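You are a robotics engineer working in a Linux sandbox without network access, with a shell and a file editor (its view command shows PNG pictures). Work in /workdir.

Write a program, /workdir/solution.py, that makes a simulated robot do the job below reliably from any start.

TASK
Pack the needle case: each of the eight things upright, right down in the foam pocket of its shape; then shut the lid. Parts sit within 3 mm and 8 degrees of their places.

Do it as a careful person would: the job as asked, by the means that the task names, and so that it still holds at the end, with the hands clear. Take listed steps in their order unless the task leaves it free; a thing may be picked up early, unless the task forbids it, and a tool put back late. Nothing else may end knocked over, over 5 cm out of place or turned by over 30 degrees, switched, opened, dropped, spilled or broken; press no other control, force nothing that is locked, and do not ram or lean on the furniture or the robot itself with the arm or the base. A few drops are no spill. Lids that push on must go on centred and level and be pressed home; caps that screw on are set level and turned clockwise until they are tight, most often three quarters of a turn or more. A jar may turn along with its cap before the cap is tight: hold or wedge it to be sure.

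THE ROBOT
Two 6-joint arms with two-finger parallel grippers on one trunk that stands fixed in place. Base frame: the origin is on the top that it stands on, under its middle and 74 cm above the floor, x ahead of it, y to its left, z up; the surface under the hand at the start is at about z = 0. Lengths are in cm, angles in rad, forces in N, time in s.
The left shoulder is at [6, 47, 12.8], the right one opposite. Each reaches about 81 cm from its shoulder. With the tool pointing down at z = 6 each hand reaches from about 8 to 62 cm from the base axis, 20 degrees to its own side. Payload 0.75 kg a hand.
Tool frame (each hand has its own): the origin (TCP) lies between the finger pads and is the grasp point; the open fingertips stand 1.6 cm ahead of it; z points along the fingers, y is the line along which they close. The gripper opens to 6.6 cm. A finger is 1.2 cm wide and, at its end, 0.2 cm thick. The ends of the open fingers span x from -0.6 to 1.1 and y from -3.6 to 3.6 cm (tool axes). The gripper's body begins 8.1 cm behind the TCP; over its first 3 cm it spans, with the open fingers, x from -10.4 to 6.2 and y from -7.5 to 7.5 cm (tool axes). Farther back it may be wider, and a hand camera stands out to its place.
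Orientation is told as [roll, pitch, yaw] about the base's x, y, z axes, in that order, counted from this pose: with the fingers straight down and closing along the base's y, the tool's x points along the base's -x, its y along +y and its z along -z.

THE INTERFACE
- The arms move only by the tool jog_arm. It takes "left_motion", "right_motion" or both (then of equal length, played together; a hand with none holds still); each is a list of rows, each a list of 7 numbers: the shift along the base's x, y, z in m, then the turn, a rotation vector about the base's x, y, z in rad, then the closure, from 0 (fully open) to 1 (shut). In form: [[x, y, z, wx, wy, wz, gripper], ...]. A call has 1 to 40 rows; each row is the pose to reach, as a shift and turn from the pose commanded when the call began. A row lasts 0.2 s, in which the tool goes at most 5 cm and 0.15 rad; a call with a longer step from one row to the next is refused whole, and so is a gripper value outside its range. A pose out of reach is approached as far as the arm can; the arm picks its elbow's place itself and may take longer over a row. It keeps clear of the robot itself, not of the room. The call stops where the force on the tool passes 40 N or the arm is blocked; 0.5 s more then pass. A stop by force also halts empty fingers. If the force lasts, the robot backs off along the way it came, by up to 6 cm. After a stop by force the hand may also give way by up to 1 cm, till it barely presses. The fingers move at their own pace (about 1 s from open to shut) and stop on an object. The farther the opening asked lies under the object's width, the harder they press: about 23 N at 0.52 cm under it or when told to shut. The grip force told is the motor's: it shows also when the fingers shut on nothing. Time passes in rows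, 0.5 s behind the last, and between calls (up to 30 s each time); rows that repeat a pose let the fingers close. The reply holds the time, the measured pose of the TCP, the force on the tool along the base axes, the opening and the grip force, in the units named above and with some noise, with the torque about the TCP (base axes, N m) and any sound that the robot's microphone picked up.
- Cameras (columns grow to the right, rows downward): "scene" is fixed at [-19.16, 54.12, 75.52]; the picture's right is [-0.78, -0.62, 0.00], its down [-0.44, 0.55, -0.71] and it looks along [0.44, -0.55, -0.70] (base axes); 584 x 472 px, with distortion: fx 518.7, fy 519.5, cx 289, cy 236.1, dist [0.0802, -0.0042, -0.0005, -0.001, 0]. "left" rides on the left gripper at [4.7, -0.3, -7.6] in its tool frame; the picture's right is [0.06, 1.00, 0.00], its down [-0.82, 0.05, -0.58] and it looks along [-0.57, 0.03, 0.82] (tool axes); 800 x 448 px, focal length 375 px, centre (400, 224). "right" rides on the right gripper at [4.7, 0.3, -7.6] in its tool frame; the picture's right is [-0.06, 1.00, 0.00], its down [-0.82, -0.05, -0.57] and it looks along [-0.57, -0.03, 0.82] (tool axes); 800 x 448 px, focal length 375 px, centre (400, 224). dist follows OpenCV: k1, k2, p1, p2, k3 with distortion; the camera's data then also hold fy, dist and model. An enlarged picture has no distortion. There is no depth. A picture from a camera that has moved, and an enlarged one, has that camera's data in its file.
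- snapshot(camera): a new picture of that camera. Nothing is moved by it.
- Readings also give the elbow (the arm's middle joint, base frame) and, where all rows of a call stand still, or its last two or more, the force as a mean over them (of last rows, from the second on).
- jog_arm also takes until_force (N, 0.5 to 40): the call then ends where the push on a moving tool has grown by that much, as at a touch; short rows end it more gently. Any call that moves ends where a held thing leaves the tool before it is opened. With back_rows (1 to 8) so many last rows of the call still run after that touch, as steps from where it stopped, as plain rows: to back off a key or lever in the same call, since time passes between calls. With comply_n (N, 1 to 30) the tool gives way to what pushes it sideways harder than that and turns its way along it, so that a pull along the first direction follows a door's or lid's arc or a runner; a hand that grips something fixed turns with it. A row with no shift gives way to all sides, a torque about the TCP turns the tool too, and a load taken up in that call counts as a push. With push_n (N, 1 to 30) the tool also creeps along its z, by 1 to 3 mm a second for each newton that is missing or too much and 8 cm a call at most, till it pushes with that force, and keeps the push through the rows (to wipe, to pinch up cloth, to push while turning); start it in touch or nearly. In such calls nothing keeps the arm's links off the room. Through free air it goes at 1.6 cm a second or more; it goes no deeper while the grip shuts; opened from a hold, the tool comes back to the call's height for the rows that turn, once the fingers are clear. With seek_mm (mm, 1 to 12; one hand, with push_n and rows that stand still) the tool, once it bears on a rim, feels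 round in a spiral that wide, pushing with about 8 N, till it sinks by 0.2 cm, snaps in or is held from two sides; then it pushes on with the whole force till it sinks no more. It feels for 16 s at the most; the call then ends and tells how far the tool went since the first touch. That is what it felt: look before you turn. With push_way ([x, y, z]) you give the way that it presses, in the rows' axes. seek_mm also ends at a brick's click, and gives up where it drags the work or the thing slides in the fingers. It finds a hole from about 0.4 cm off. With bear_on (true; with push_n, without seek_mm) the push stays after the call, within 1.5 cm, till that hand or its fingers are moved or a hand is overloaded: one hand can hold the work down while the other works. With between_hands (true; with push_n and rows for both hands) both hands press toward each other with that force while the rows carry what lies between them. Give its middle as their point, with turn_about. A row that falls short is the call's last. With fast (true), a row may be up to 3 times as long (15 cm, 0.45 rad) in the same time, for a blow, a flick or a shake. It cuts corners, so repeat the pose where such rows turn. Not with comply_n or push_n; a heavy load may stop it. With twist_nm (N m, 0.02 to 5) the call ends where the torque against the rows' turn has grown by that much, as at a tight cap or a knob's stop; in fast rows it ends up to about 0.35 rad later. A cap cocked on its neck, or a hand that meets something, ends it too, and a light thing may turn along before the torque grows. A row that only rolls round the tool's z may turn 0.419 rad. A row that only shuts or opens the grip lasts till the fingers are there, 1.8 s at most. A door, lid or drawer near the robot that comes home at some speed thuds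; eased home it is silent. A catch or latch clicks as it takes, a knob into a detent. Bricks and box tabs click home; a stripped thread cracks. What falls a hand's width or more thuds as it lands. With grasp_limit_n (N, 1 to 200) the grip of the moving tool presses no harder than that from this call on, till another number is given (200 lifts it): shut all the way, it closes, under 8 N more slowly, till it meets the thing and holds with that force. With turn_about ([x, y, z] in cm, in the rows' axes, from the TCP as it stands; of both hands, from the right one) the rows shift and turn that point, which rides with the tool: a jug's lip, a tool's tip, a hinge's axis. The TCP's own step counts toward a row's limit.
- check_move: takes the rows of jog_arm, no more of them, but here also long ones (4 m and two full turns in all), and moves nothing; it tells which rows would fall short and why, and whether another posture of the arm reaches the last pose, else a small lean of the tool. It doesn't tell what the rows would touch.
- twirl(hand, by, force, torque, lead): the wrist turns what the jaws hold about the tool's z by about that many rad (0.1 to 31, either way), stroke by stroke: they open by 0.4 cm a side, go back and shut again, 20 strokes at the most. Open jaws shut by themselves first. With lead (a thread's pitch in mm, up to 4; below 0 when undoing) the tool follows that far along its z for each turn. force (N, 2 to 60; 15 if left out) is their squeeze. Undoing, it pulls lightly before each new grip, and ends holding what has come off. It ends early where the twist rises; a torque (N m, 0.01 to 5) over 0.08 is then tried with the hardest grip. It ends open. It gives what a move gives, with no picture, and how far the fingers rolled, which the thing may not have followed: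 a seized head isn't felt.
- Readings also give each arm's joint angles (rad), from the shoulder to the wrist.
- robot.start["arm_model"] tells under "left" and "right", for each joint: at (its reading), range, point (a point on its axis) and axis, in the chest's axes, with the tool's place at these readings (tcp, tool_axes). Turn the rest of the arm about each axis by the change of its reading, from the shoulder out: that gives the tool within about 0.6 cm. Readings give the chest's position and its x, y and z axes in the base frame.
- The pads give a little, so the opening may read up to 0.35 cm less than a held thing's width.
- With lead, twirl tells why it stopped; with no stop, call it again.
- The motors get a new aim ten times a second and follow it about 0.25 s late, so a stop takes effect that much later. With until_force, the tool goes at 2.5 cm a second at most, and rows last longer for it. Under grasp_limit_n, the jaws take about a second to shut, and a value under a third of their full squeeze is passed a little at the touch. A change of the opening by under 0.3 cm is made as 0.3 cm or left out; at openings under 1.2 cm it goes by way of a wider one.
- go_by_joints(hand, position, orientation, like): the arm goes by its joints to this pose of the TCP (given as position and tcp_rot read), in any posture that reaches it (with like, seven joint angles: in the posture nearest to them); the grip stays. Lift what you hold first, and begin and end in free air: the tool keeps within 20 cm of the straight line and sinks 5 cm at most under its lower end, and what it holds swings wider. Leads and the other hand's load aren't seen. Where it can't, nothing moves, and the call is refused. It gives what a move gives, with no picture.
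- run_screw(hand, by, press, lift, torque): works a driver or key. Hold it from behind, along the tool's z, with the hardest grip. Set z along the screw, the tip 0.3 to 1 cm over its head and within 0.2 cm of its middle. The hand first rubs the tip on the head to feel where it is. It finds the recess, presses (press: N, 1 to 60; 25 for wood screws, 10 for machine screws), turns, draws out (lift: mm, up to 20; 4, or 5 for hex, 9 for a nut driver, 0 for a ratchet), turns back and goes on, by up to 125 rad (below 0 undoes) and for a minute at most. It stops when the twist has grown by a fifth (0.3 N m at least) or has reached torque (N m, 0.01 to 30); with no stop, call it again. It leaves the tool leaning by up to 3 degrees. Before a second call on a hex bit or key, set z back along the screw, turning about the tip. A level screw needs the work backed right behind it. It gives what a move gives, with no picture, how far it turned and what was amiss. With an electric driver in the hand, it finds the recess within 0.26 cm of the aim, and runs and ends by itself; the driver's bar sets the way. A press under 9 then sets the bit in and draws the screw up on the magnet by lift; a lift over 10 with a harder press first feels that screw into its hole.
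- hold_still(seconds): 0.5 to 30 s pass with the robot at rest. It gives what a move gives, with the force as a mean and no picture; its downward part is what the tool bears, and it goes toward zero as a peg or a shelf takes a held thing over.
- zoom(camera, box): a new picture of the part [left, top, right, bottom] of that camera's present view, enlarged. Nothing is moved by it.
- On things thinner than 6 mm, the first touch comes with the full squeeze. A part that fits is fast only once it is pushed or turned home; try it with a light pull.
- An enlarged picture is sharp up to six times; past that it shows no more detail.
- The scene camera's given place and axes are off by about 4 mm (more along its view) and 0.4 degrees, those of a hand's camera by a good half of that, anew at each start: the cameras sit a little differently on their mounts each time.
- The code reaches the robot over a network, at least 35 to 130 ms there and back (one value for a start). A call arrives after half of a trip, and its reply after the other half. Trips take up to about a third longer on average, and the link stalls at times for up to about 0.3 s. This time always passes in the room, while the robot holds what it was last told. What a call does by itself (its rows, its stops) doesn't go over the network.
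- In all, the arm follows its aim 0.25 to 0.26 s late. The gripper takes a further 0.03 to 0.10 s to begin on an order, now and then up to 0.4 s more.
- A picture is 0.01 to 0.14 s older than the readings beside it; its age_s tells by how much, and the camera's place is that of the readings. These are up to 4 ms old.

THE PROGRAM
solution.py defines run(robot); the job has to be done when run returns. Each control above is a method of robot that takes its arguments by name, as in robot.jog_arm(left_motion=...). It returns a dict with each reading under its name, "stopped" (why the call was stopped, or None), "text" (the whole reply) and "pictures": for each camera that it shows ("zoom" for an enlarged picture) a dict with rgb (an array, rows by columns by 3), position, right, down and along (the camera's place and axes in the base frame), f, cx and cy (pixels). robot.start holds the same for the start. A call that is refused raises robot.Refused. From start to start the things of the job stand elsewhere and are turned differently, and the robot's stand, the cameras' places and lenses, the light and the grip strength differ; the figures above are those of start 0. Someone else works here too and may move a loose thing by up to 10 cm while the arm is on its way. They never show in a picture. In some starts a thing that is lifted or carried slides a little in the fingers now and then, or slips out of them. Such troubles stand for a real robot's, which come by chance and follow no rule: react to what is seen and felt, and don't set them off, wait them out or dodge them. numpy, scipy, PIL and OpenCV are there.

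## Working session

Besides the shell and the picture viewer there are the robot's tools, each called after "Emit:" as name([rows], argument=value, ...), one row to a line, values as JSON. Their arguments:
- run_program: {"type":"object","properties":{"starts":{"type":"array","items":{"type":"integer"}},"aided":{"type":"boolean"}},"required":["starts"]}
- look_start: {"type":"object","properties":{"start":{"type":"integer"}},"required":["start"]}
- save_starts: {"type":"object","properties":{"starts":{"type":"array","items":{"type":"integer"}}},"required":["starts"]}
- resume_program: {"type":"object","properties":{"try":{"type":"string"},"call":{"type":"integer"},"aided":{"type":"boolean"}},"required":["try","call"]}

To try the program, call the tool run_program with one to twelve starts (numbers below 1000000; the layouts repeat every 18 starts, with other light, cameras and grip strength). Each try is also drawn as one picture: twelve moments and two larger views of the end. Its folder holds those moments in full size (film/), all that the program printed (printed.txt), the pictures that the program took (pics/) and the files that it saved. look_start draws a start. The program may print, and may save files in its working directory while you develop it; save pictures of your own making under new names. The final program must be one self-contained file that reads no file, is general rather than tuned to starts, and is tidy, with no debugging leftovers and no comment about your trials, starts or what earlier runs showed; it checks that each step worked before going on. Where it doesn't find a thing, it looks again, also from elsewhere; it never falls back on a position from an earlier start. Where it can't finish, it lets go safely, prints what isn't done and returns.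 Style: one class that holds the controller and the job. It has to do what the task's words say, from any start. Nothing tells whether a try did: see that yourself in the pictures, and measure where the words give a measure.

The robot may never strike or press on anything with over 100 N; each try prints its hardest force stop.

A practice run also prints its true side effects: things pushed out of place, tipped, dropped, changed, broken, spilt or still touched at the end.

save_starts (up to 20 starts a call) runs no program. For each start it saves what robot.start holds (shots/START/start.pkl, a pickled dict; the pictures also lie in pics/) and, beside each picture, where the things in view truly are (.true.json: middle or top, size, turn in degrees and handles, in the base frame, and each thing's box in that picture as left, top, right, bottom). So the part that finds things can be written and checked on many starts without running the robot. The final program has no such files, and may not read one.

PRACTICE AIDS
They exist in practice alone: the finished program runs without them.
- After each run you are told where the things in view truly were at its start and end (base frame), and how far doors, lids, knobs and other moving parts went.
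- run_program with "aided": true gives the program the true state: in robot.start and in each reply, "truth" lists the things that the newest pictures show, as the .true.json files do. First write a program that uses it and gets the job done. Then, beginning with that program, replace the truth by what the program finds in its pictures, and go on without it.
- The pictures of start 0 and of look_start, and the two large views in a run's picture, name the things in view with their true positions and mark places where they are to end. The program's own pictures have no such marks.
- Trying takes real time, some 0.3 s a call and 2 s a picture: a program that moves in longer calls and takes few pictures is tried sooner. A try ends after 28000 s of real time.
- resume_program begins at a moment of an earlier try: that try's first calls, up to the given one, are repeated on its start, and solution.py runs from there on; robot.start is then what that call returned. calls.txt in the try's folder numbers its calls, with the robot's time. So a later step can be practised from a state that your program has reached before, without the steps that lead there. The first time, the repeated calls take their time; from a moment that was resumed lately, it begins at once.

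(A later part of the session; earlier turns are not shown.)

View /workdir/v/all0.png

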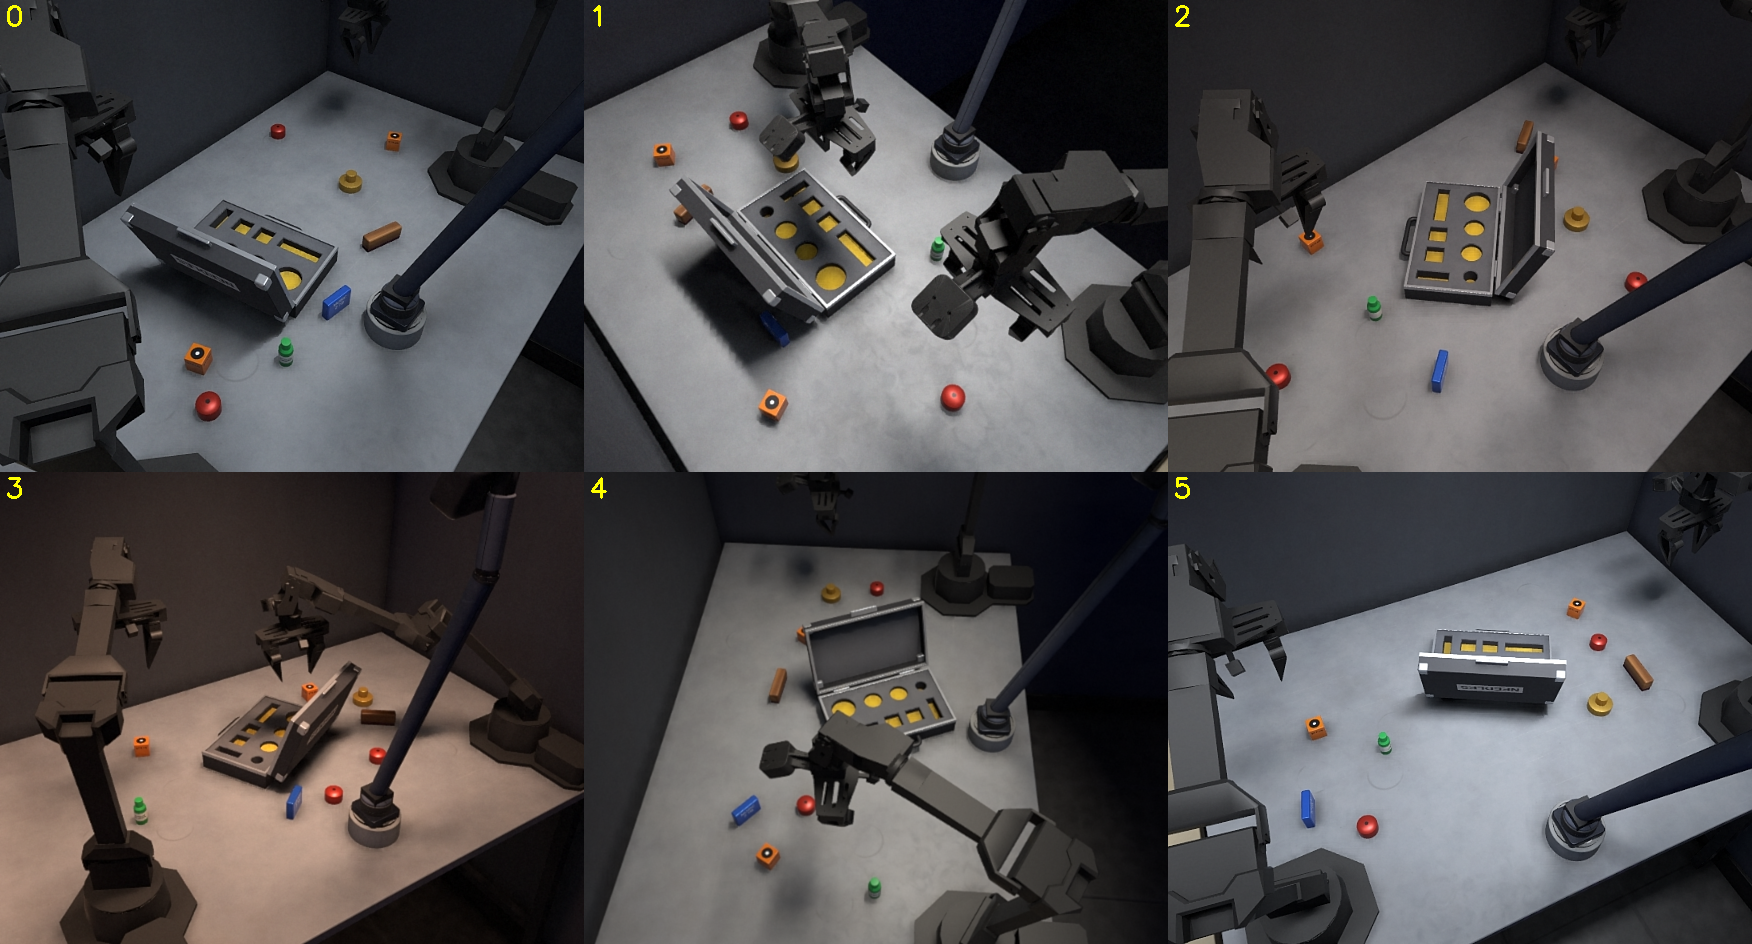

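View /workdir/v/all1.png

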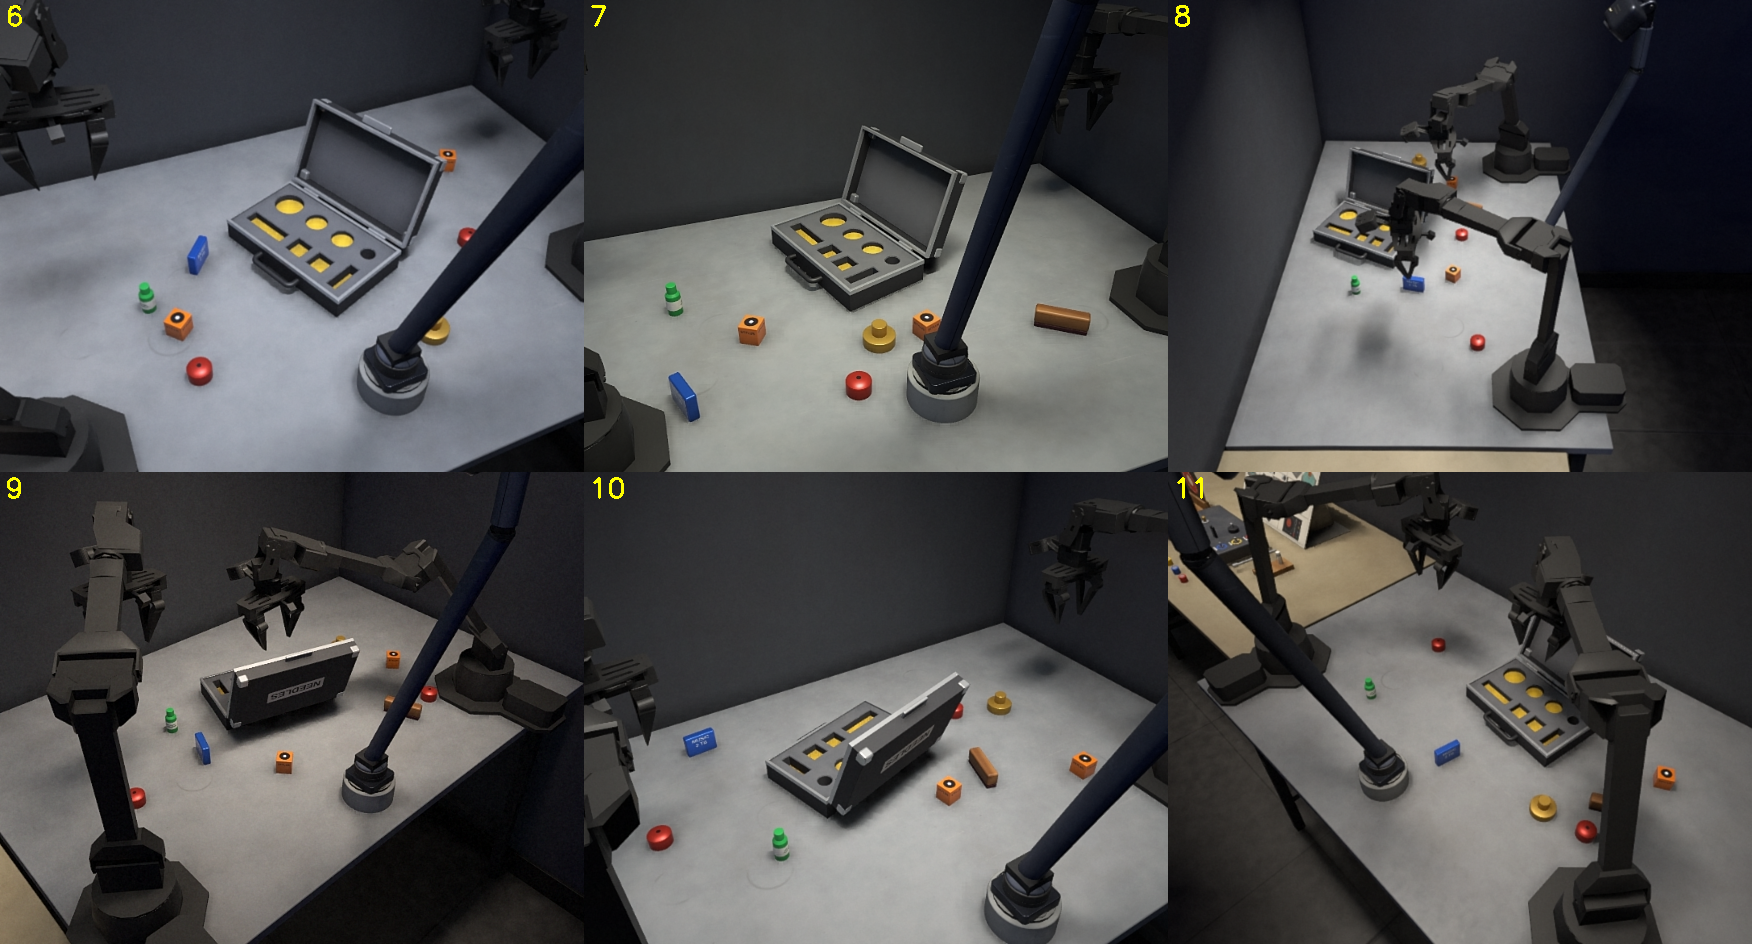

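View /workdir/v/all2.png

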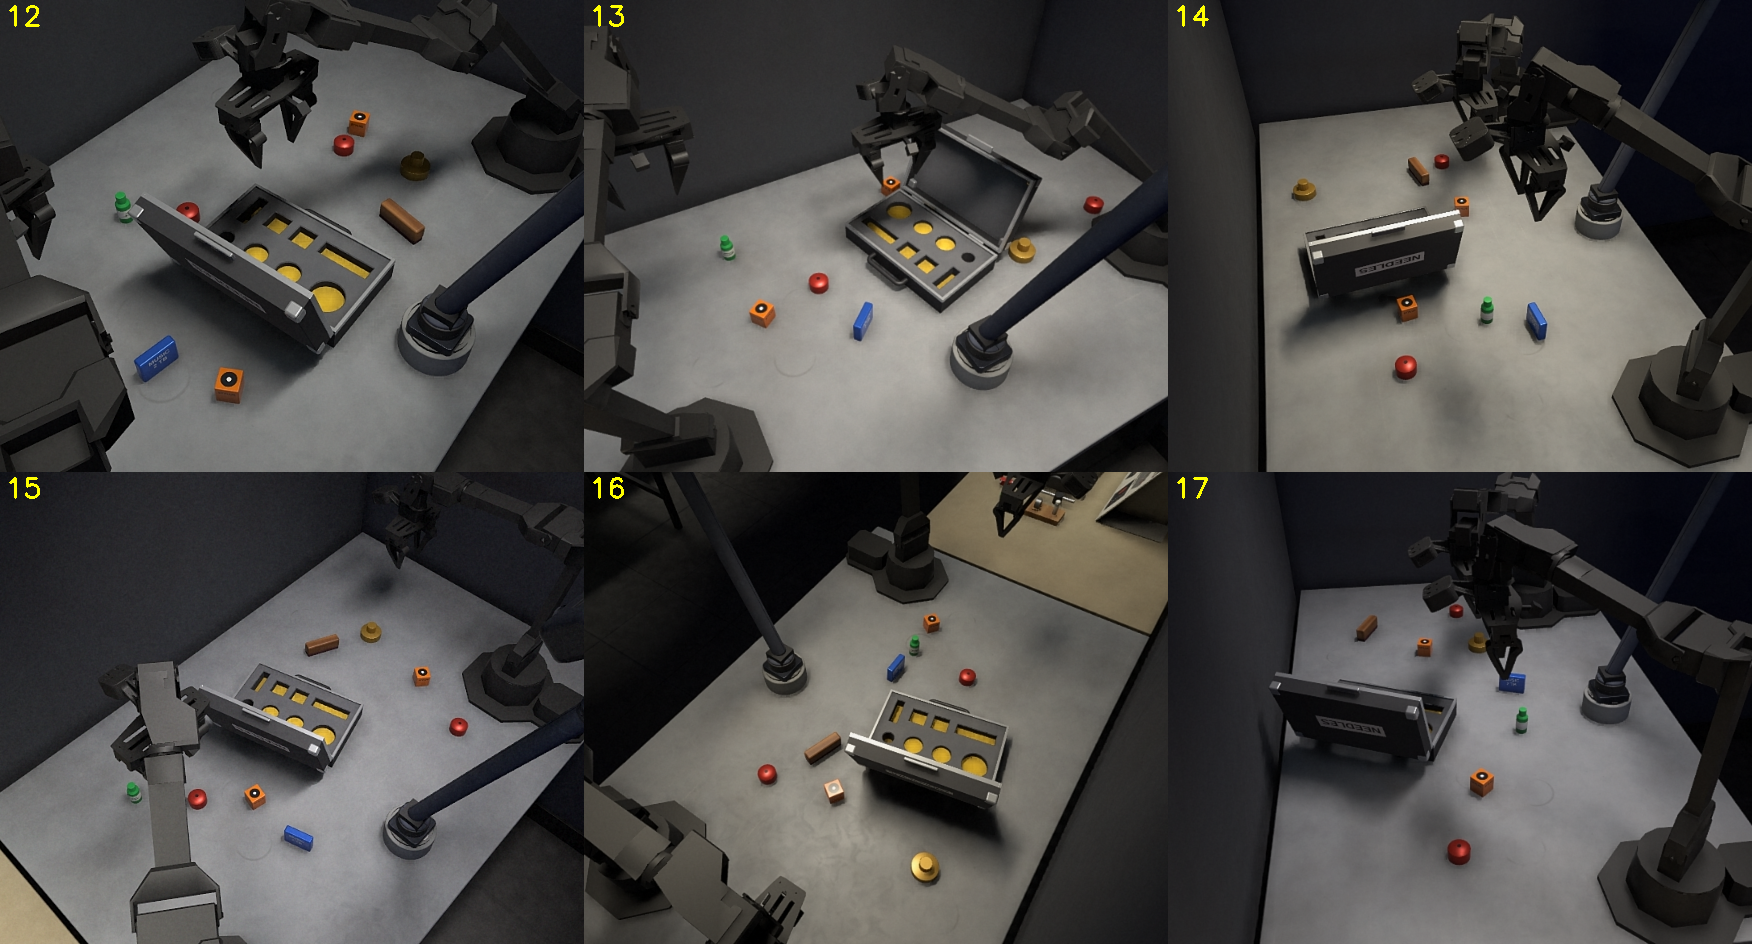

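```bash
mkdir -p /workdir/dev; cd /workdir; cat > dev/base.py <<'EOF'
import numpy as np, pickle, time
from scipy.spatial.transform import Rotation as Rot
np.set_printoptions(precision=2, suppress=True, linewidth=200)
R0 = np.diag([-1., 1., -1.])
def rv(v): return Rot.from_rotvec(np.asarray(v,float)).as_matrix()
def lg(R): return Rot.from_matrix(R).as_rotvec()
def rpy(e): return Rot.from_euler('xyz', e).as_matrix() @ R0
def tool(yaw, lean=0.0):
    return rv([0,0,yaw]) @ rv([0,-lean,0]) @ R0
class Dev:
    def __init__(s, robot):
        s.r = robot; s.last = robot.start; s.grip = {'left':0.,'right':0.}; s.log=[]; s.calls=[]
    def pose(s, h):
        return np.array(s.last[h+'_position'],float), rpy(s.last[h+'_tcp_rot'])
    def jog(s, h, rows, **kw):
        out = s.r.jog_arm(**{h+'_motion': rows}, **kw); s.last = out
        s.calls.append((h, rows, kw, {k:v for k,v in out.items() if k!='pictures'}))
        return out
    def rel(s, h, d, w=(0,0,0), g=None, step=3.0, hold=1, **kw):
        d=np.array(d,float); w=np.array(w,float)
        if g is not None: s.grip[h]=g
        n=int(max(1,np.ceil(np.linalg.norm(d)/step),np.ceil(np.linalg.norm(w)/0.12)))
        rows=[list(d*k/n/100)+list(w*k/n)+[s.grip[h]] for k in range(1,n+1)]
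        rows+= [rows[-1]]*hold
        return s.jog(h,[[float(x) for x in r] for r in rows[:40]],**kw)
    def goto(s, h, p, R, it=1, **kw):
        for i in range(it):
            p0,Rc=s.pose(h)
            out=s.rel(h,np.array(p)-p0,lg(R@Rc.T),**kw)
        return out
    def snap(s, cam, tag=''):
        out=s.r.snapshot(camera=cam); s.log.append((tag,cam,out)); return out
    def zoom(s, cam, box, tag=''):
        out=s.r.zoom(camera=cam, box=box); s.log.append((tag,'zoom',out)); return out
    def save(s):
        pickle.dump((s.r.start,s.log,s.calls),open('log.pkl','wb'))
EOF
cat > solution.py <<'EOF'
import sys, os
sys.path.insert(0,'/workdir/dev')
from base import *
def run(robot):
    print(os.getcwd(), [a for a in dir(robot) if not a.startswith('_')])
    d=Dev(robot)
    print(robot.start.get('truth'))
    o=d.rel('right',[0,0,8]); print(o.keys(), o['pictures'].keys()); print(o['text'])
    d.goto('right',[30,-35,30],tool(0))
    o=d.zoom('scene',[140,150,330,330],'case'); print(o['text']); print({k:(v if k!='rgb' else v.shape) for k,v in o['pictures']['zoom'].items()})
    d.zoom('scene',[220,170,320,270],'case'); d.zoom('scene',[150,165,250,265],'case'); d.zoom('scene',[200,230,300,330],'case')
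    d.goto('right',[22,-12,28],tool(0,0))
    for p,yaw,lean in [([28,-2,22],0,-0.4),([29,-2,15],0,-0.2),([31,-2,12],0,0),([31,-10,12],0,0),([31,5,12],0,0),([31,-5,16],0.8,0),([31,-5,16],1.57,0),([31,-2,25],1.57,0)]:
        o=d.goto('right',p,tool(yaw,lean),it=2); print(p,o['right_position'],o['right_tcp_rot'],o['right_joint angles'],o['right_ft_force'],o['stopped'])
        o=d.snap('right')
    print(o['text'])
    d.snap('scene')
    print(robot.check_move(right_motion=[[0.4,0.1,0,0,0,0,0]])['text'])
    d.save()
EOF
```

```text
(no output)
```

Emit:
run_program(starts=[1], aided=true)

```text
start 1: the program ran to its end; ended at 29 s after 33 calls; force stops 0; side effects: none; picture: runs/003_start1/film.png
truly, at the start (base frame, cm): needle case middle [33.1, -2.3, 2.3], turned -89.0 degrees; record weight middle [27.2, -22.3, 2.0], turned 57.0 degrees; record centre middle [35.5, 35.5, 1.3], turned 64.0 degrees; record centre middle [28.5, -38.1, 1.3], turned 25.0 degrees; stylus cleaner bottle middle [18.7, 14.4, 2.8], turned 114.0 degrees; record brush middle [47.6, -24.0, 1.7], turned 16.0 degrees; stylus box middle [58.0, 18.2, 1.7], turned 25.0 degrees; stylus box middle [45.8, -38.9, 1.7], turned -32.0 degrees; music drive middle [50.6, 7.9, 2.2], turned -178.0 degrees; needle case lid middle [48.3, -1.9, 11.6], turned to 110.0 degrees (shut 0.0, open 110.0)
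truly, at the end (base frame, cm): needle case middle [33.1, -2.3, 2.3], turned -89.0 degrees; record weight middle [27.2, -22.3, 2.0], turned 57.0 degrees; record centre middle [35.5, 35.5, 1.3], turned 64.0 degrees; record centre middle [28.5, -38.1, 1.3], turned 25.0 degrees; stylus cleaner bottle middle [18.7, 14.4, 2.8], turned 114.0 degrees; record brush middle [47.6, -24.0, 1.7], turned 16.0 degrees; stylus box middle [58.0, 18.2, 1.7], turned 25.0 degrees; stylus box middle [45.8, -38.9, 1.7], turned -32.0 degrees; music drive middle [50.6, 7.9, 2.2], turned -178.0 degrees; needle case lid middle [48.3, -1.9, 11.6], turned to 110.0 degrees (shut 0.0, open 110.0)
truly, parts that move: needle case lid turns from 0 (shut) to 110 (open) degrees: 110 at the start, 110 to 110 on the way, 110 at the end
out of reach, approached as far as the arm can', "right joints allow a turn about the tool's z of", 'chest position', 'chest axes', 'truth', 'pictures']) dict_keys([])
time: 0.8
left_position: [33.69, 34.79, 31.1]
left_tcp_rot: [0.009, 0.014, -0.003]
left_ft_force: [0.5, 1.1, 0.2]
left_ft_torque: [-0.03, 0.12, -0.04]
left_finger_gap: 6.6
left_grasp_force: 0.0
left_joint angles: [0.415, -0.143, 0.0, 1.454, -0.002, 1.848, 0.412]
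left_elbow: [7.49, 46.3, 43.32]
right_position: [28.67, -0.69, 23.92]
right_tcp_rot: [-0.017, 0.008, 0.007]
right_ft_force: [-3.9, -7.5, -2.0]
right_ft_torque: [0.03, -0.11, 0.0]
right_finger_gap: 6.6
right_grasp_force: 0.1
right_joint angles: [1.115, 0.801, 0.0, 0.267, 0.002, 2.094, 1.108]
right_elbow: [17.31, -23.89, 29.41]
right hand out of reach, approached as far as the arm can: row 1 (row 1: the arm is stretched; short by 1.3 cm and 0.0 rad)
right joints allow a turn about the tool's z of: [1.92, -4.014]
chest position: [-0.01, 0.0, 12.81]
chest axes: [[1.0, 0.0, 0.0], [0.0, 1.0, 0.0], [0.0, 0.0, 1.0]]
2.65 times; it has an f, cx and cy of its own
{'position': array([61.91, 46.84, 89.79]), 'right': array([-0.76,  0.65,  0.  ]), 'down': array([ 0.54,  0.64, -0.55]), 'along': array([-0.36, -0.42, -0.83]), 'f': 1450.5, 'cx': 433.7, 'cy': 227.0, 'age_s': 0.08, 'rgb': (475, 584, 3)}
[28, -2, 22] [27.93, -2.0, 22.04] [0.003, 0.398, 0.003] [0.988, 0.874, 0.0, 0.25, 0.414, 2.201, 1.199] [-4.3, -5.3, 0.1] None
[29, -2, 15] [28.97, -2.11, 14.7] [-0.01, 0.209, 0.002] [1.03, 0.639, 0.0, 0.902, 0.176, 1.717, 1.042] [-0.1, -0.7, -5.3] None
[31, -2, 12] [30.94, -1.99, 12.32] [0.003, -0.007, -0.003] [1.066, 0.581, 0.0, 1.068, -0.003, 1.487, 1.068] [0.0, -0.7, -1.5] None
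[31, -10, 12] [30.9, -10.02, 12.09] [0.001, 0.002, 0.007] [0.977, 0.333, 0.0, 1.477, 0.003, 1.332, 0.969] [7.1, 11.1, -0.6] None
[31, 5, 12] [31.13, 4.7, 12.16] [0.004, -0.007, 0.002] [1.119, 1.012, 0.0, 0.271, -0.003, 1.852, 1.115] [-2.7, -8.5, -0.2] None
[31, -5, 16] [30.92, -4.99, 16.01] [0.002, 0.0, 0.798] [1.033, 0.468, 0.0, 1.133, 0.003, 1.541, 0.236] [7.6, 15.1, 2.9] None
[31, -5, 16] [31.41, -5.15, 16.25] [0.0, -0.009, 1.569] [1.023, 0.468, 0.0, 1.126, 0.003, 1.541, -0.546] [1.5, 2.4, 0.3] None
[31, -2, 25] [30.97, -2.1, 24.92] [-0.005, 0.0, 1.569] [1.065, 0.773, 0.0, 0.283, -0.005, 2.086, -0.506] [-4.1, -7.7, -2.9] None
taken
right hand would fall short: row 1 (row 1: the arm is stretched; short by 41.3 cm and 0.0 rad; no clear posture reaches the last pose from here)
```

```bash
cd /workdir; ls runs/003_start1 runs/003_start1/pics | head -70; head -c 1800 runs/003_start1/printed.txt; head -5 runs/003_start1/calls.txt | cut -c1-300
```

```text
runs/003_start1:
calls.txt
film
film.png
log.pkl
pics
printed.txt
solution.py

runs/003_start1/pics:
000_left.json
000_left.png
000_right.json
000_right.png
000_scene.json
000_scene.png
003_zoom.json
003_zoom.png
004_zoom.json
004_zoom.png
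005_zoom.json
005_zoom.png
006_zoom.json
006_zoom.png
011_right.json
011_right.png
015_right.json
015_right.png
018_right.json
018_right.png
021_right.json
021_right.png
025_right.json
025_right.png
028_right.json
028_right.png
032_right.json
032_right.png
035_right.json
035_right.png
036_scene.json
036_scene.png
/workdir/runs/003_start1 ['Refused', 'start']
[{'name': 'needle case', 'centre': [33.1, -2.3, 2.3], 'size': [27.0, 18.8, 4.6], 'yaw': -89.0, 'tilt': 0, 'foot_top_z': [0.0, 4.6]}, {'name': 'record weight', 'centre': [27.2, -22.3, 2.0], 'size': [5.2, 5.2, 3.9], 'yaw': 57.0, 'tilt': 0, 'foot_top_z': [0.0, 3.9]}, {'name': 'record centre', 'centre': [35.5, 35.5, 1.3], 'size': [3.8, 3.8, 2.6], 'yaw': 64.0, 'tilt': 0, 'foot_top_z': [0.0, 2.6]}, {'name': 'record centre', 'centre': [28.5, -38.1, 1.3], 'size': [3.8, 3.8, 2.6], 'yaw': 25.0, 'tilt': 0, 'foot_top_z': [0.0, 2.6]}, {'name': 'stylus cleaner bottle', 'centre': [18.7, 14.4, 2.8], 'size': [2.4, 2.4, 5.6], 'yaw': 114.0, 'tilt': 0, 'foot_top_z': [0.0, 5.6]}, {'name': 'record brush', 'centre': [47.6, -24.0, 1.7], 'size': [8.4, 2.2, 3.4], 'yaw': 16.0, 'tilt': 0, 'foot_top_z': [0.0, 3.4]}, {'name': 'stylus box', 'centre': [58.0, 18.2, 1.7], 'size': [3.2, 3.2, 3.4], 'yaw': 25.0, 'tilt': 0, 'foot_top_z': [0.0, 3.4]}, {'name': 'stylus box', 'centre': [45.8, -38.9, 1.7], 'size': [3.2, 3.2, 3.4], 'yaw': -32.0, 'tilt': 0, 'foot_top_z': [0.0, 3.4]}, {'name': 'music drive', 'centre': [50.6, 7.9, 2.2], 'size': [1.6, 5.8, 4.4], 'yaw': -178.0, 'tilt': 0, 'foot_top_z': [0.0, 4.4]}, {'name': 'needle case lid', 'centre': [48.3, -1.9, 11.6], 'handles': [[50.1, -1.9, 20.2]], 'moves': 'turns', 'axis': [-0.03, 1.0, 0.0], 'pivot': [42.8, -2.0, 4.6], 'now': 110.0, 'shut_open': [0.0, 110.0]}]
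dict_keys(['stopped', 'text', 'time', 'left_position', 'left_tcp_rot', 'left_ft_force', 'left_ft_torque', 'left_finger_gap', 'left_grasp_force', 'left_joint angles', 'left_elbow', 'right_position', 'right_tcp_rot', 'right_ft_force', 'right_ft_torque', 'right_finger_gap', 'right_grasp_force', 'right_joint angles', 'right_elbow', 'right hand out of reach, appro1 0.8 s jog_arm
2 4.2 s jog_arm
3 4.2 s zoom
4 4.3 s zoom
5 4.4 s zoom
```

View /workdir/runs/003_start1/pics/003_zoom.png

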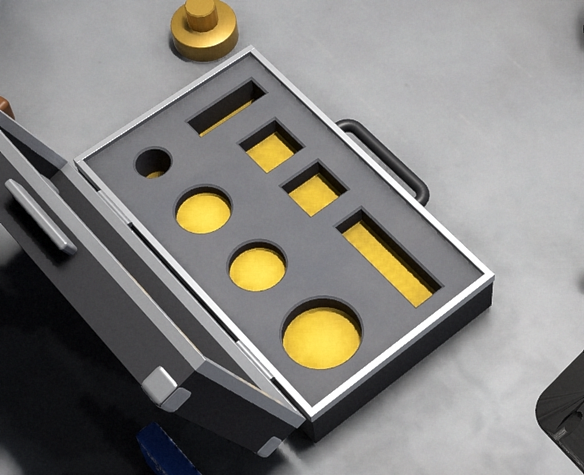

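```bash
cd /workdir; cat > dev/sheet.py <<'EOF'
import sys,cv2,numpy as np,os
out=sys.argv[1]; cols=int(sys.argv[2]); w=int(sys.argv[3]); fs=sys.argv[4:]
ims=[]
for f in fs:
    im=cv2.imread(f); h=int(im.shape[0]*w/im.shape[1]); im=cv2.resize(im,(w,h),interpolation=cv2.INTER_AREA if w<im.shape[1] else cv2.INTER_CUBIC)
    cv2.putText(im,os.path.basename(f)[:-4],(4,h-8),0,0.5,(0,255,255),1); ims.append(im)
H=max(i.shape[0] for i in ims)
ims=[np.vstack([i,np.zeros((H-i.shape[0],w,3),np.uint8)]) for i in ims]
while len(ims)%cols: ims.append(np.zeros_like(ims[0]))
cv2.imwrite(out,np.vstack([np.hstack(ims[i:i+cols]) for i in range(0,len(ims),cols)]))
EOF
python3 dev/sheet.py v/a.png 2 800 runs/003_start1/pics/0{11,15,18,21,25,28,32,35}_right.png
```

```text
(no output)
```

View /workdir/v/a.png

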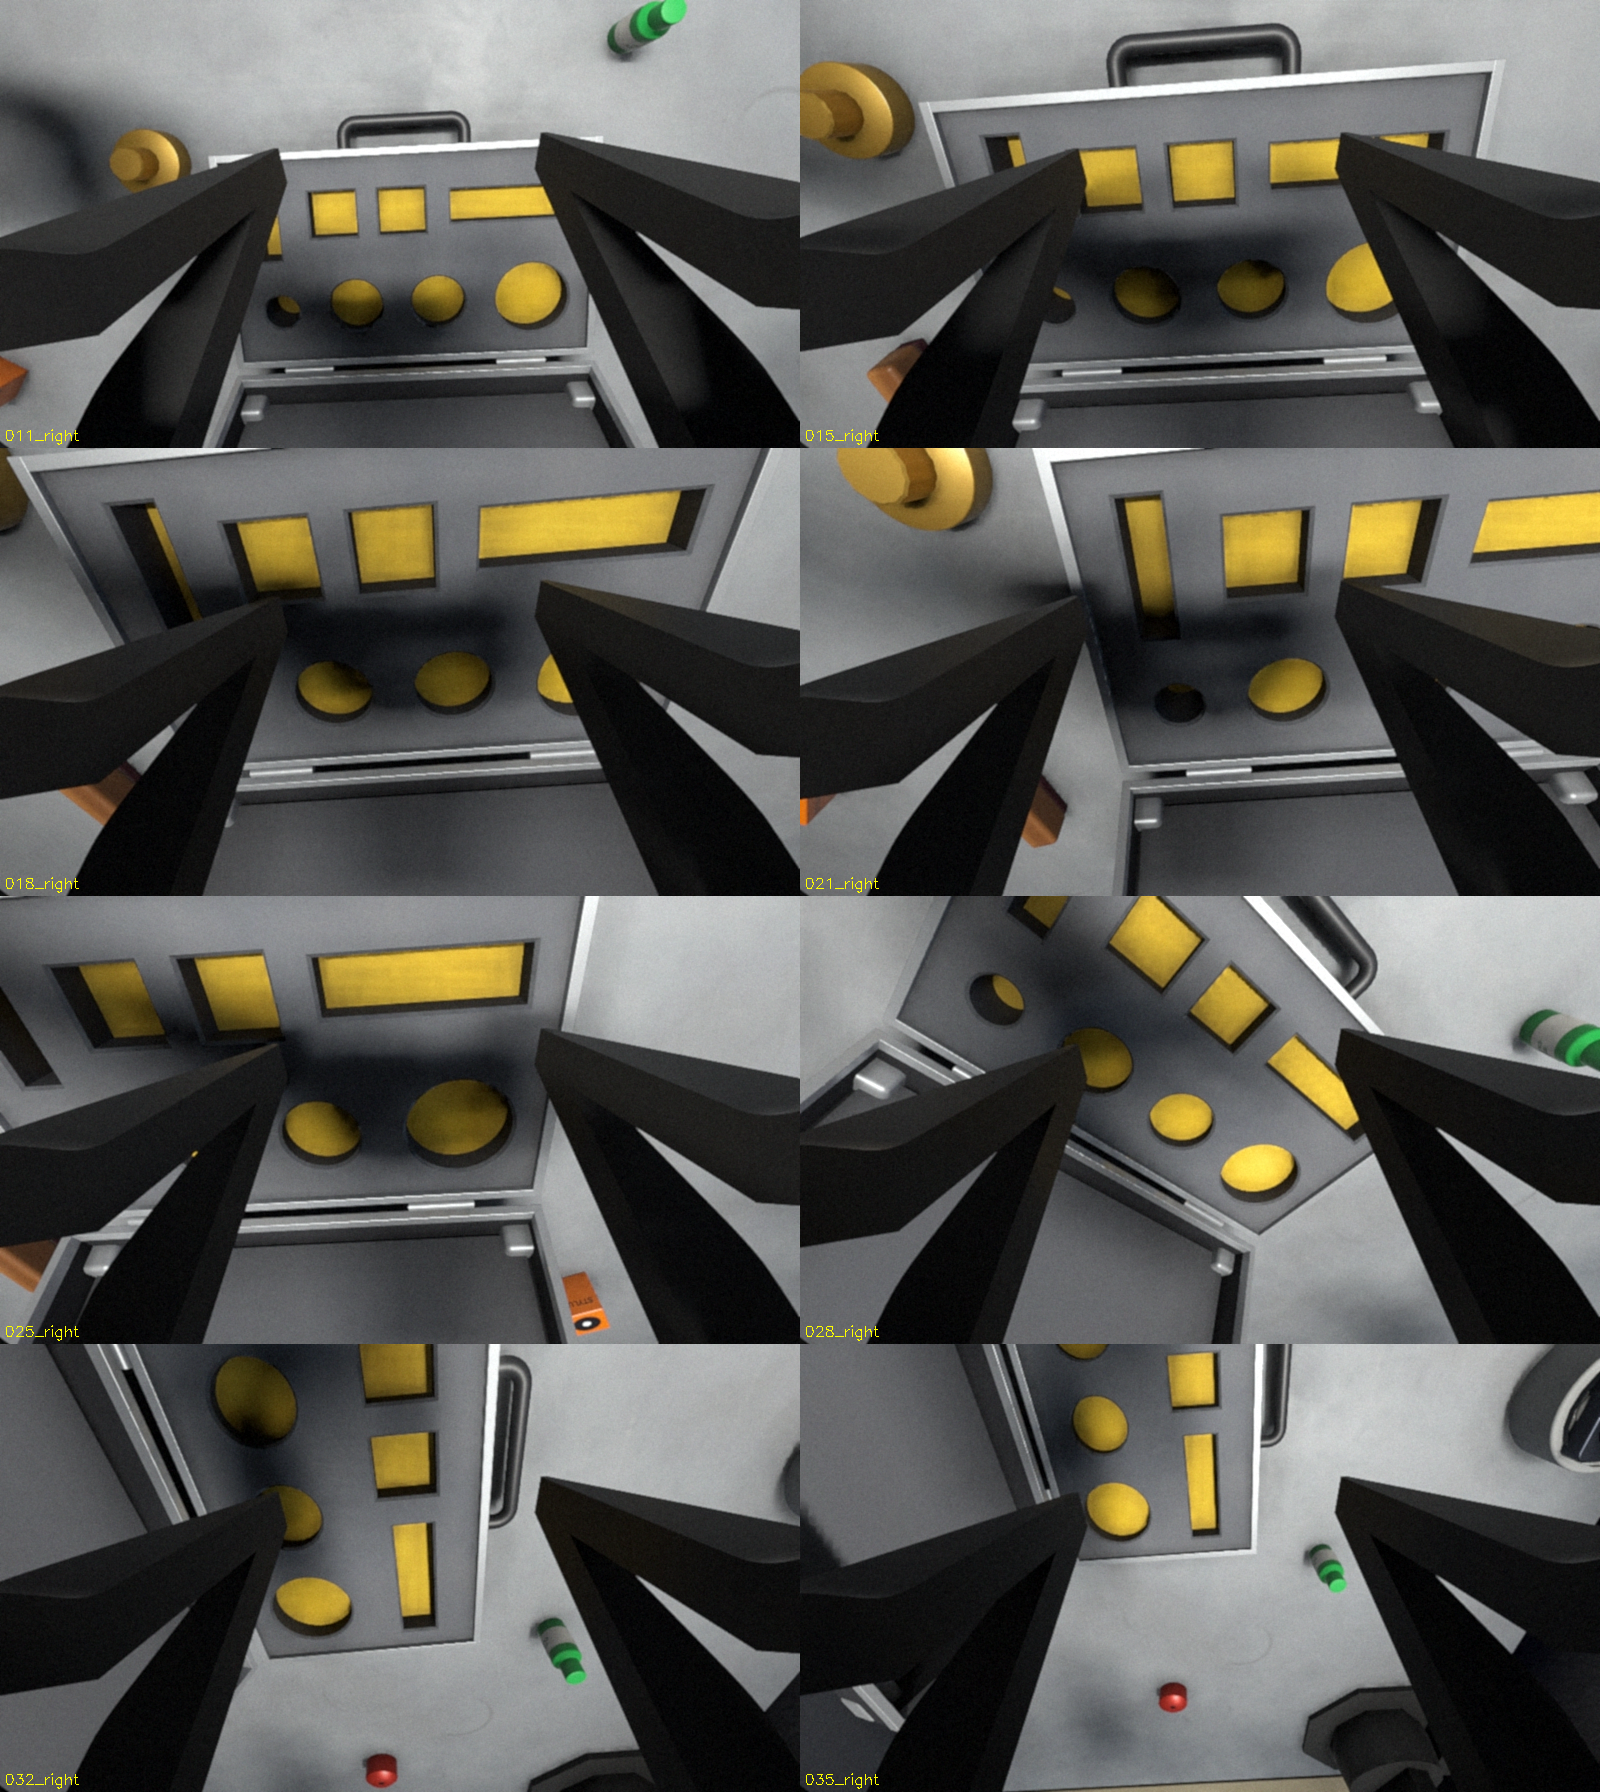

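```bash
cd /workdir; python3 dev/sheet.py v/a.png 2 876 runs/003_start1/pics/00{4,5,6}_zoom.png runs/003_start1/pics/036_scene.png
```

```text
(no output)
```

View /workdir/v/a.png

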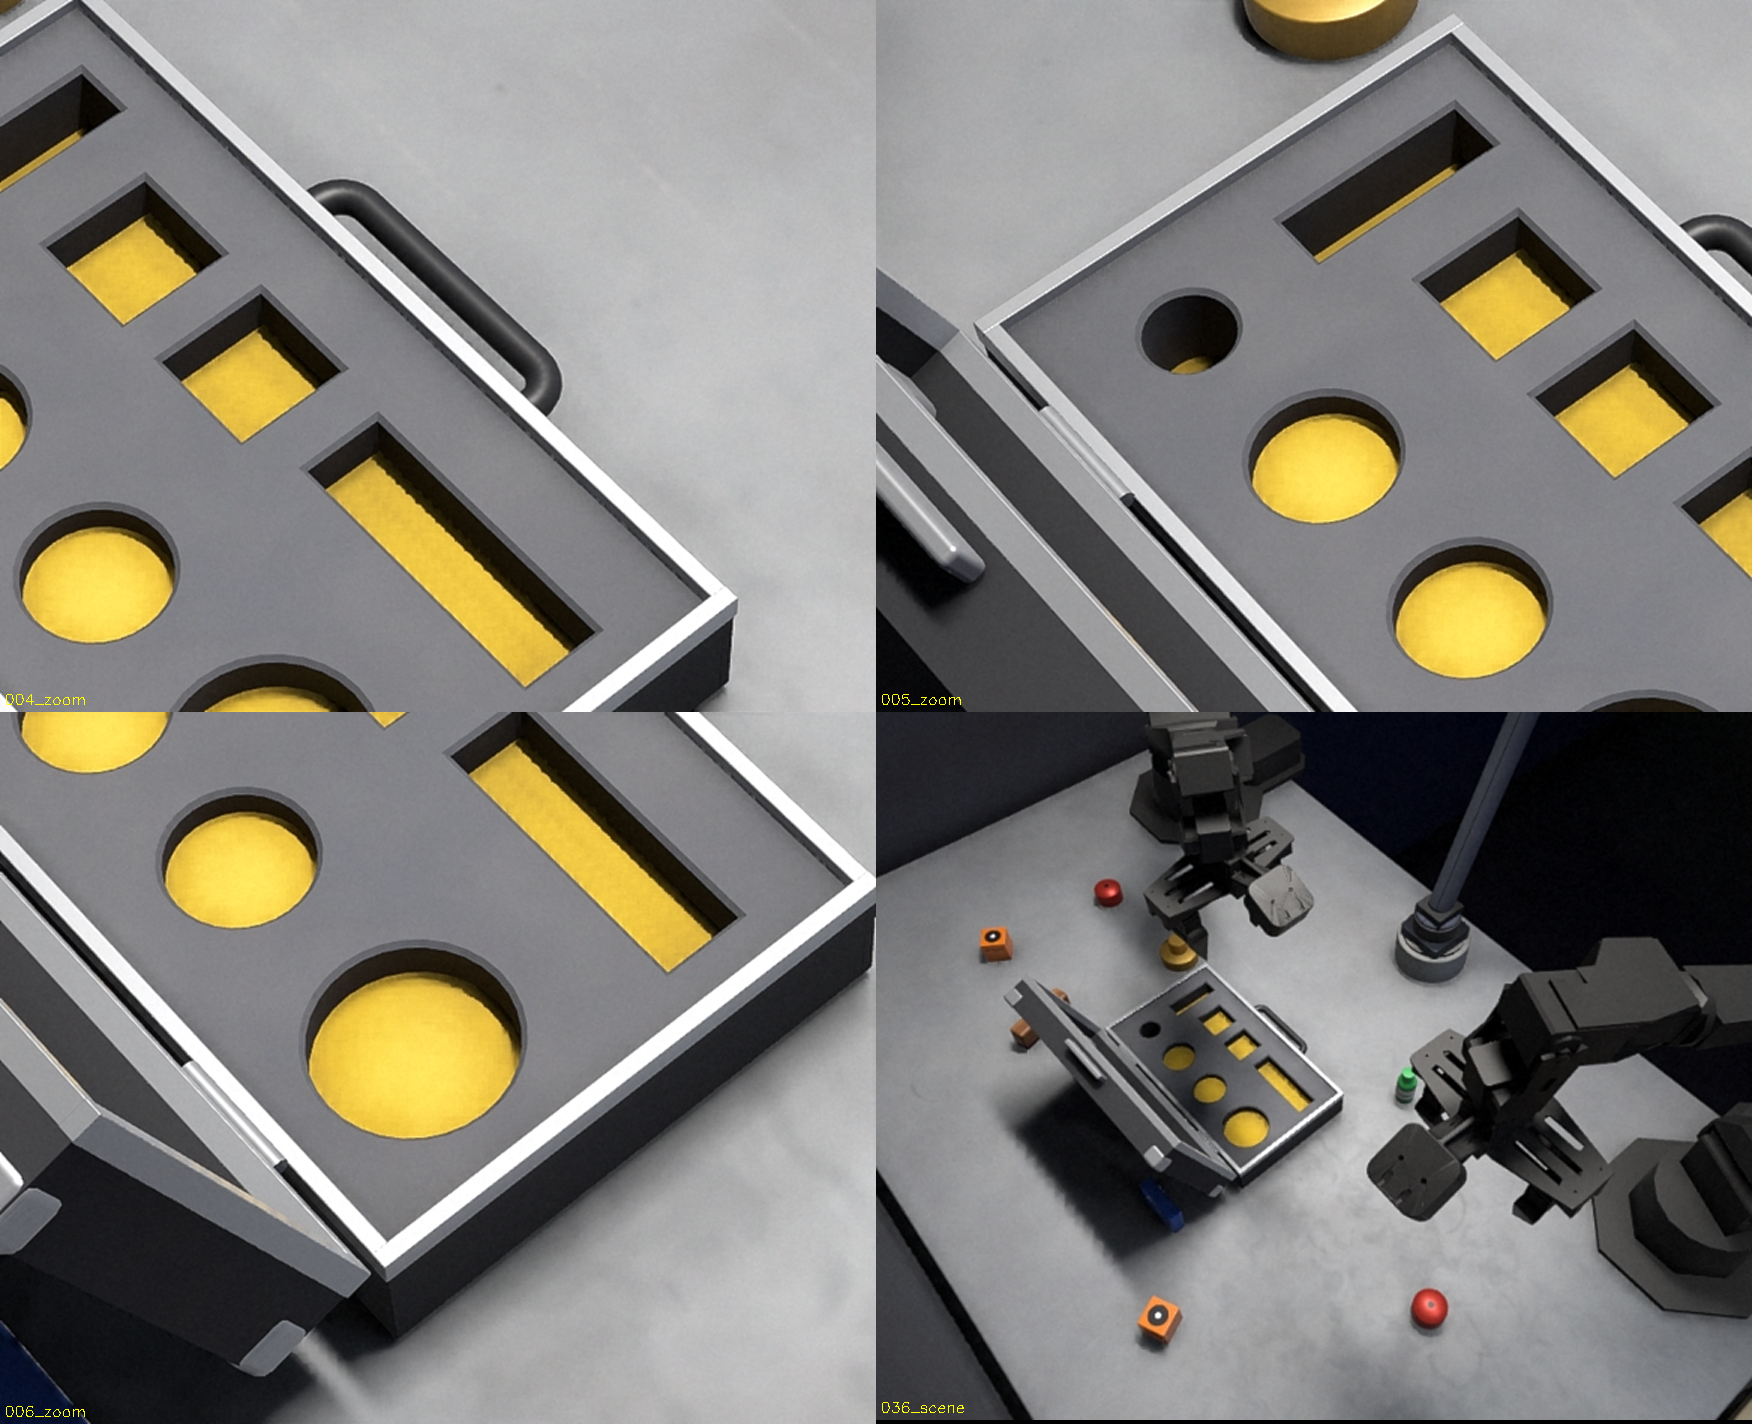

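```bash
cd /workdir; cat > dev/m1.py <<'EOF'
import sys; sys.path.insert(0,'dev')
from base import *
start,log,calls=pickle.load(open('runs/003_start1/log.pkl','rb'))
Z=[o['pictures']['zoom'] for t,c,o in log if c=='zoom']
def ray(p,u,v):
    return p['along']+p['right']*(u-p['cx'])/p['f']+p['down']*(v-p['cy'])/p['f']
def bp(p,u,v,z):
    r=ray(p,u,v); return p['position']+r*(z-p['position'][2])/r[2]
C=np.array([33.1,-2.3,0]); Rc=rv([0,0,np.radians(-88.5)])
def loc(i,u,v,z):
    ox,oy=[(0,0),(0,0),(876,0),(0,712)][i]
    return Rc.T@(bp(Z[i],(u-ox)/1.5,(v-oy)/1.5,z)-C)
for n,i,u,v,z in [('rim',2,1455,15,4.6),('rim',2,975,323,4.6),('rim',1,737,598,4.6),('rim',3,387,1270,4.6),('rimin',2,1453,31,4.6),('rimin',2,998,323,4.6),('rimin',1,712,597,4.6),('rimin',3,385,1243,4.6),
 ('drive',2,1456,100,4.1),('drive',2,1500,146,4.1),('drive',2,1274,219,4.1),('drive',2,1318,265,4.1),
 ('drivein',2,1456,111,3.9),('drivein',2,1493,147,3.9),('drivein',2,1281,224,3.9),
 ('box',2,1519,207,4.1),('box',2,1601,289,4.1),('box',2,1413,279,4.1),('box',2,1496,361,4.1),
 ('boxin',2,1519,218,3.9),('boxin',2,1594,290,3.9),('boxin',2,1421,283,3.9),
 ('box2',2,1635,320,4.1),('box2',2,1721,404,4.1),('box2',2,1527,393,4.1),('box2',2,1615,479,4.1),
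 ('brush',1,378,411,4.1),('brush',1,602,630,4.1),('brush',1,300,466,4.1),('brush',1,526,690,4.1),
 ('bottle',2,1189,331,4.1),('c1',2,1324,456,4.1),('c2',2,1470,608,4.1),('w',3,413,1040,4.1),('w',3,299,1040,4.1),('w',3,527,1040,4.1)]:
    print(n,loc(i,u,v,z))
for z in np.arange(0.5,3.6,0.3): print(z,'box floor',loc(2,1518,250,z),'brush',loc(1,378,454,z))
EOF
python3 dev/m1.py
```

```text
rim [15.38 -8.27  4.6 ]
rim [15.43  8.04  4.6 ]
rim [-12.13  -8.02   4.6 ]
rim [-12.19   8.26   4.6 ]
rimin [14.94 -7.87  4.6 ]
rimin [15.01  7.58  4.6 ]
rimin [-11.69  -7.57   4.6 ]
rimin [-11.6    7.84   4.6 ]
drive [13.25 -6.59  4.1 ]
drive [11.12 -6.49  4.1 ]
drive [13.26 -0.24  4.1 ]
drive [11.18 -0.19  4.1 ]
drivein [13.08 -6.43  3.9 ]
drivein [11.36 -6.4   3.9 ]
drivein [13.14 -0.35  3.9 ]
box [ 9.08 -5.54  4.1 ]
box [ 5.37 -5.45  4.1 ]
box [ 9.06 -1.84  4.1 ]
box [ 5.38 -1.82  4.1 ]
boxin [ 8.91 -5.38  3.9 ]
boxin [ 5.6  -5.37  3.9 ]
boxin [ 8.94 -1.99  3.9 ]
box2 [ 3.94 -5.47  4.1 ]
box2 [ 0.26 -5.42  4.1 ]
box2 [ 4.   -1.79  4.1 ]
box2 [ 0.27 -1.79  4.1 ]
brush [-1.32 -5.14  4.1 ]
brush [-10.32  -5.02   4.1 ]
brush [-1.28 -2.48  4.1 ]
brush [-10.35  -2.39   4.1 ]
bottle [11.71  3.75  4.1 ]
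c1 [5.99 3.49 4.1 ]
c2 [-0.34  3.54  4.1 ]
w [-7.49  3.62  4.1 ]
w [-5.58  5.75  4.1 ]
w [-9.39  1.5   4.1 ]
0.5 box floor [10.29 -6.05  0.5 ] brush [-0.43 -5.69  0.5 ]
0.8 box floor [10.09 -5.93  0.8 ] brush [-0.59 -5.57  0.8 ]
1.1 box floor [ 9.9  -5.81  1.1 ] brush [-0.75 -5.45  1.1 ]
1.4000000000000001 box floor [ 9.7  -5.69  1.4 ] brush [-0.91 -5.33  1.4 ]
1.7000000000000002 box floor [ 9.5  -5.56  1.7 ] brush [-1.08 -5.21  1.7 ]
2.0 box floor [ 9.3  -5.44  2.  ] brush [-1.24 -5.09  2.  ]
2.3000000000000003 box floor [ 9.11 -5.32  2.3 ] brush [-1.4  -4.97  2.3 ]
2.6000000000000005 box floor [ 8.91 -5.2   2.6 ] brush [-1.56 -4.85  2.6 ]
2.9000000000000004 box floor [ 8.71 -5.08  2.9 ] brush [-1.72 -4.73  2.9 ]
3.2 box floor [ 8.52 -4.96  3.2 ] brush [-1.88 -4.61  3.2 ]
3.5000000000000004 box floor [ 8.32 -4.84  3.5 ] brush [-2.04 -4.49  3.5 ]
```

```bash
cd /workdir; cat >> dev/base.py <<'EOF'
def proj(p,X):
    X=np.atleast_2d(X)-p['position']
    x=X@p['right']/(X@p['along']); y=X@p['down']/(X@p['along'])
    if 'dist' in p:
        k1,k2,p1,p2,k3=p['dist']; r2=x*x+y*y; s=1+k1*r2+k2*r2*r2
        x,y=x*s+2*p1*x*y+p2*(r2+2*x*x), y*s+p1*(r2+2*y*y)+2*p2*x*y
    return np.stack([p['cx']+p['f']*x,p['cy']+p.get('fy',p['f'])*y],-1)
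def ray(p,u,v):
    x=(u-p['cx'])/p['f']; y=(v-p['cy'])/p.get('fy',p['f'])
    if 'dist' in p:
        x,y=cv2.undistortPoints(np.array([[[x,y]]],float),np.eye(3),np.array(p['dist']))[0,0]
    return p['along']+p['right']*x+p['down']*y
def bp(p,u,v,z):
    r=ray(p,u,v); return p['position']+r*(z-p['position'][2])/r[2]
import cv2
def pic(o): return list(o['pictures'].values())[0]
EOF
cat > solution.py <<'EOF'
import sys, os
sys.path.insert(0,'/workdir/dev')
from base import *
def run(robot):
    d=Dev(robot); sc=robot.start['pictures']['scene']; T=robot.start['truth']
    def z(X,half,tag):
        u,v=proj(sc,np.array(X,float))[0]; h=max(48,half*sc['f']/np.linalg.norm(np.array(X)-sc['position']))
        u=min(max(u,h),584-h); v=min(max(v,h*.81),472-h*.81)
        try: d.zoom('scene',[int(u-h),int(v-h*.81),int(u+h),int(v+h*.81)],tag)
        except robot.Refused as e: print(e)
    p,_=d.pose('right'); z(p+[0,0,8],17,'hand_right')
    p,_=d.pose('left'); z(p+[0,0,8],17,'hand_left')
    d.goto('right',[30,-47,27],tool(0),step=4); d.goto('left',[25,60,27],tool(0),step=4)
    for t in T:
        if t['name']=='needle case':
            z(t['centre'],19,'case'); R=rv([0,0,np.radians(t['yaw'])])
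            for o in ([7,0,2],[-7,0,2]): z(np.array(t['centre'])+R@o,11,'case')
        elif t['name']=='needle case lid': z(t['centre'],19,'lid')
        elif robot.start['left_position'][0]<30 : z(t['centre'],4,t['name'])
    d.snap('scene','scene')
    d.save()
EOF
```

```text
(no output)
```

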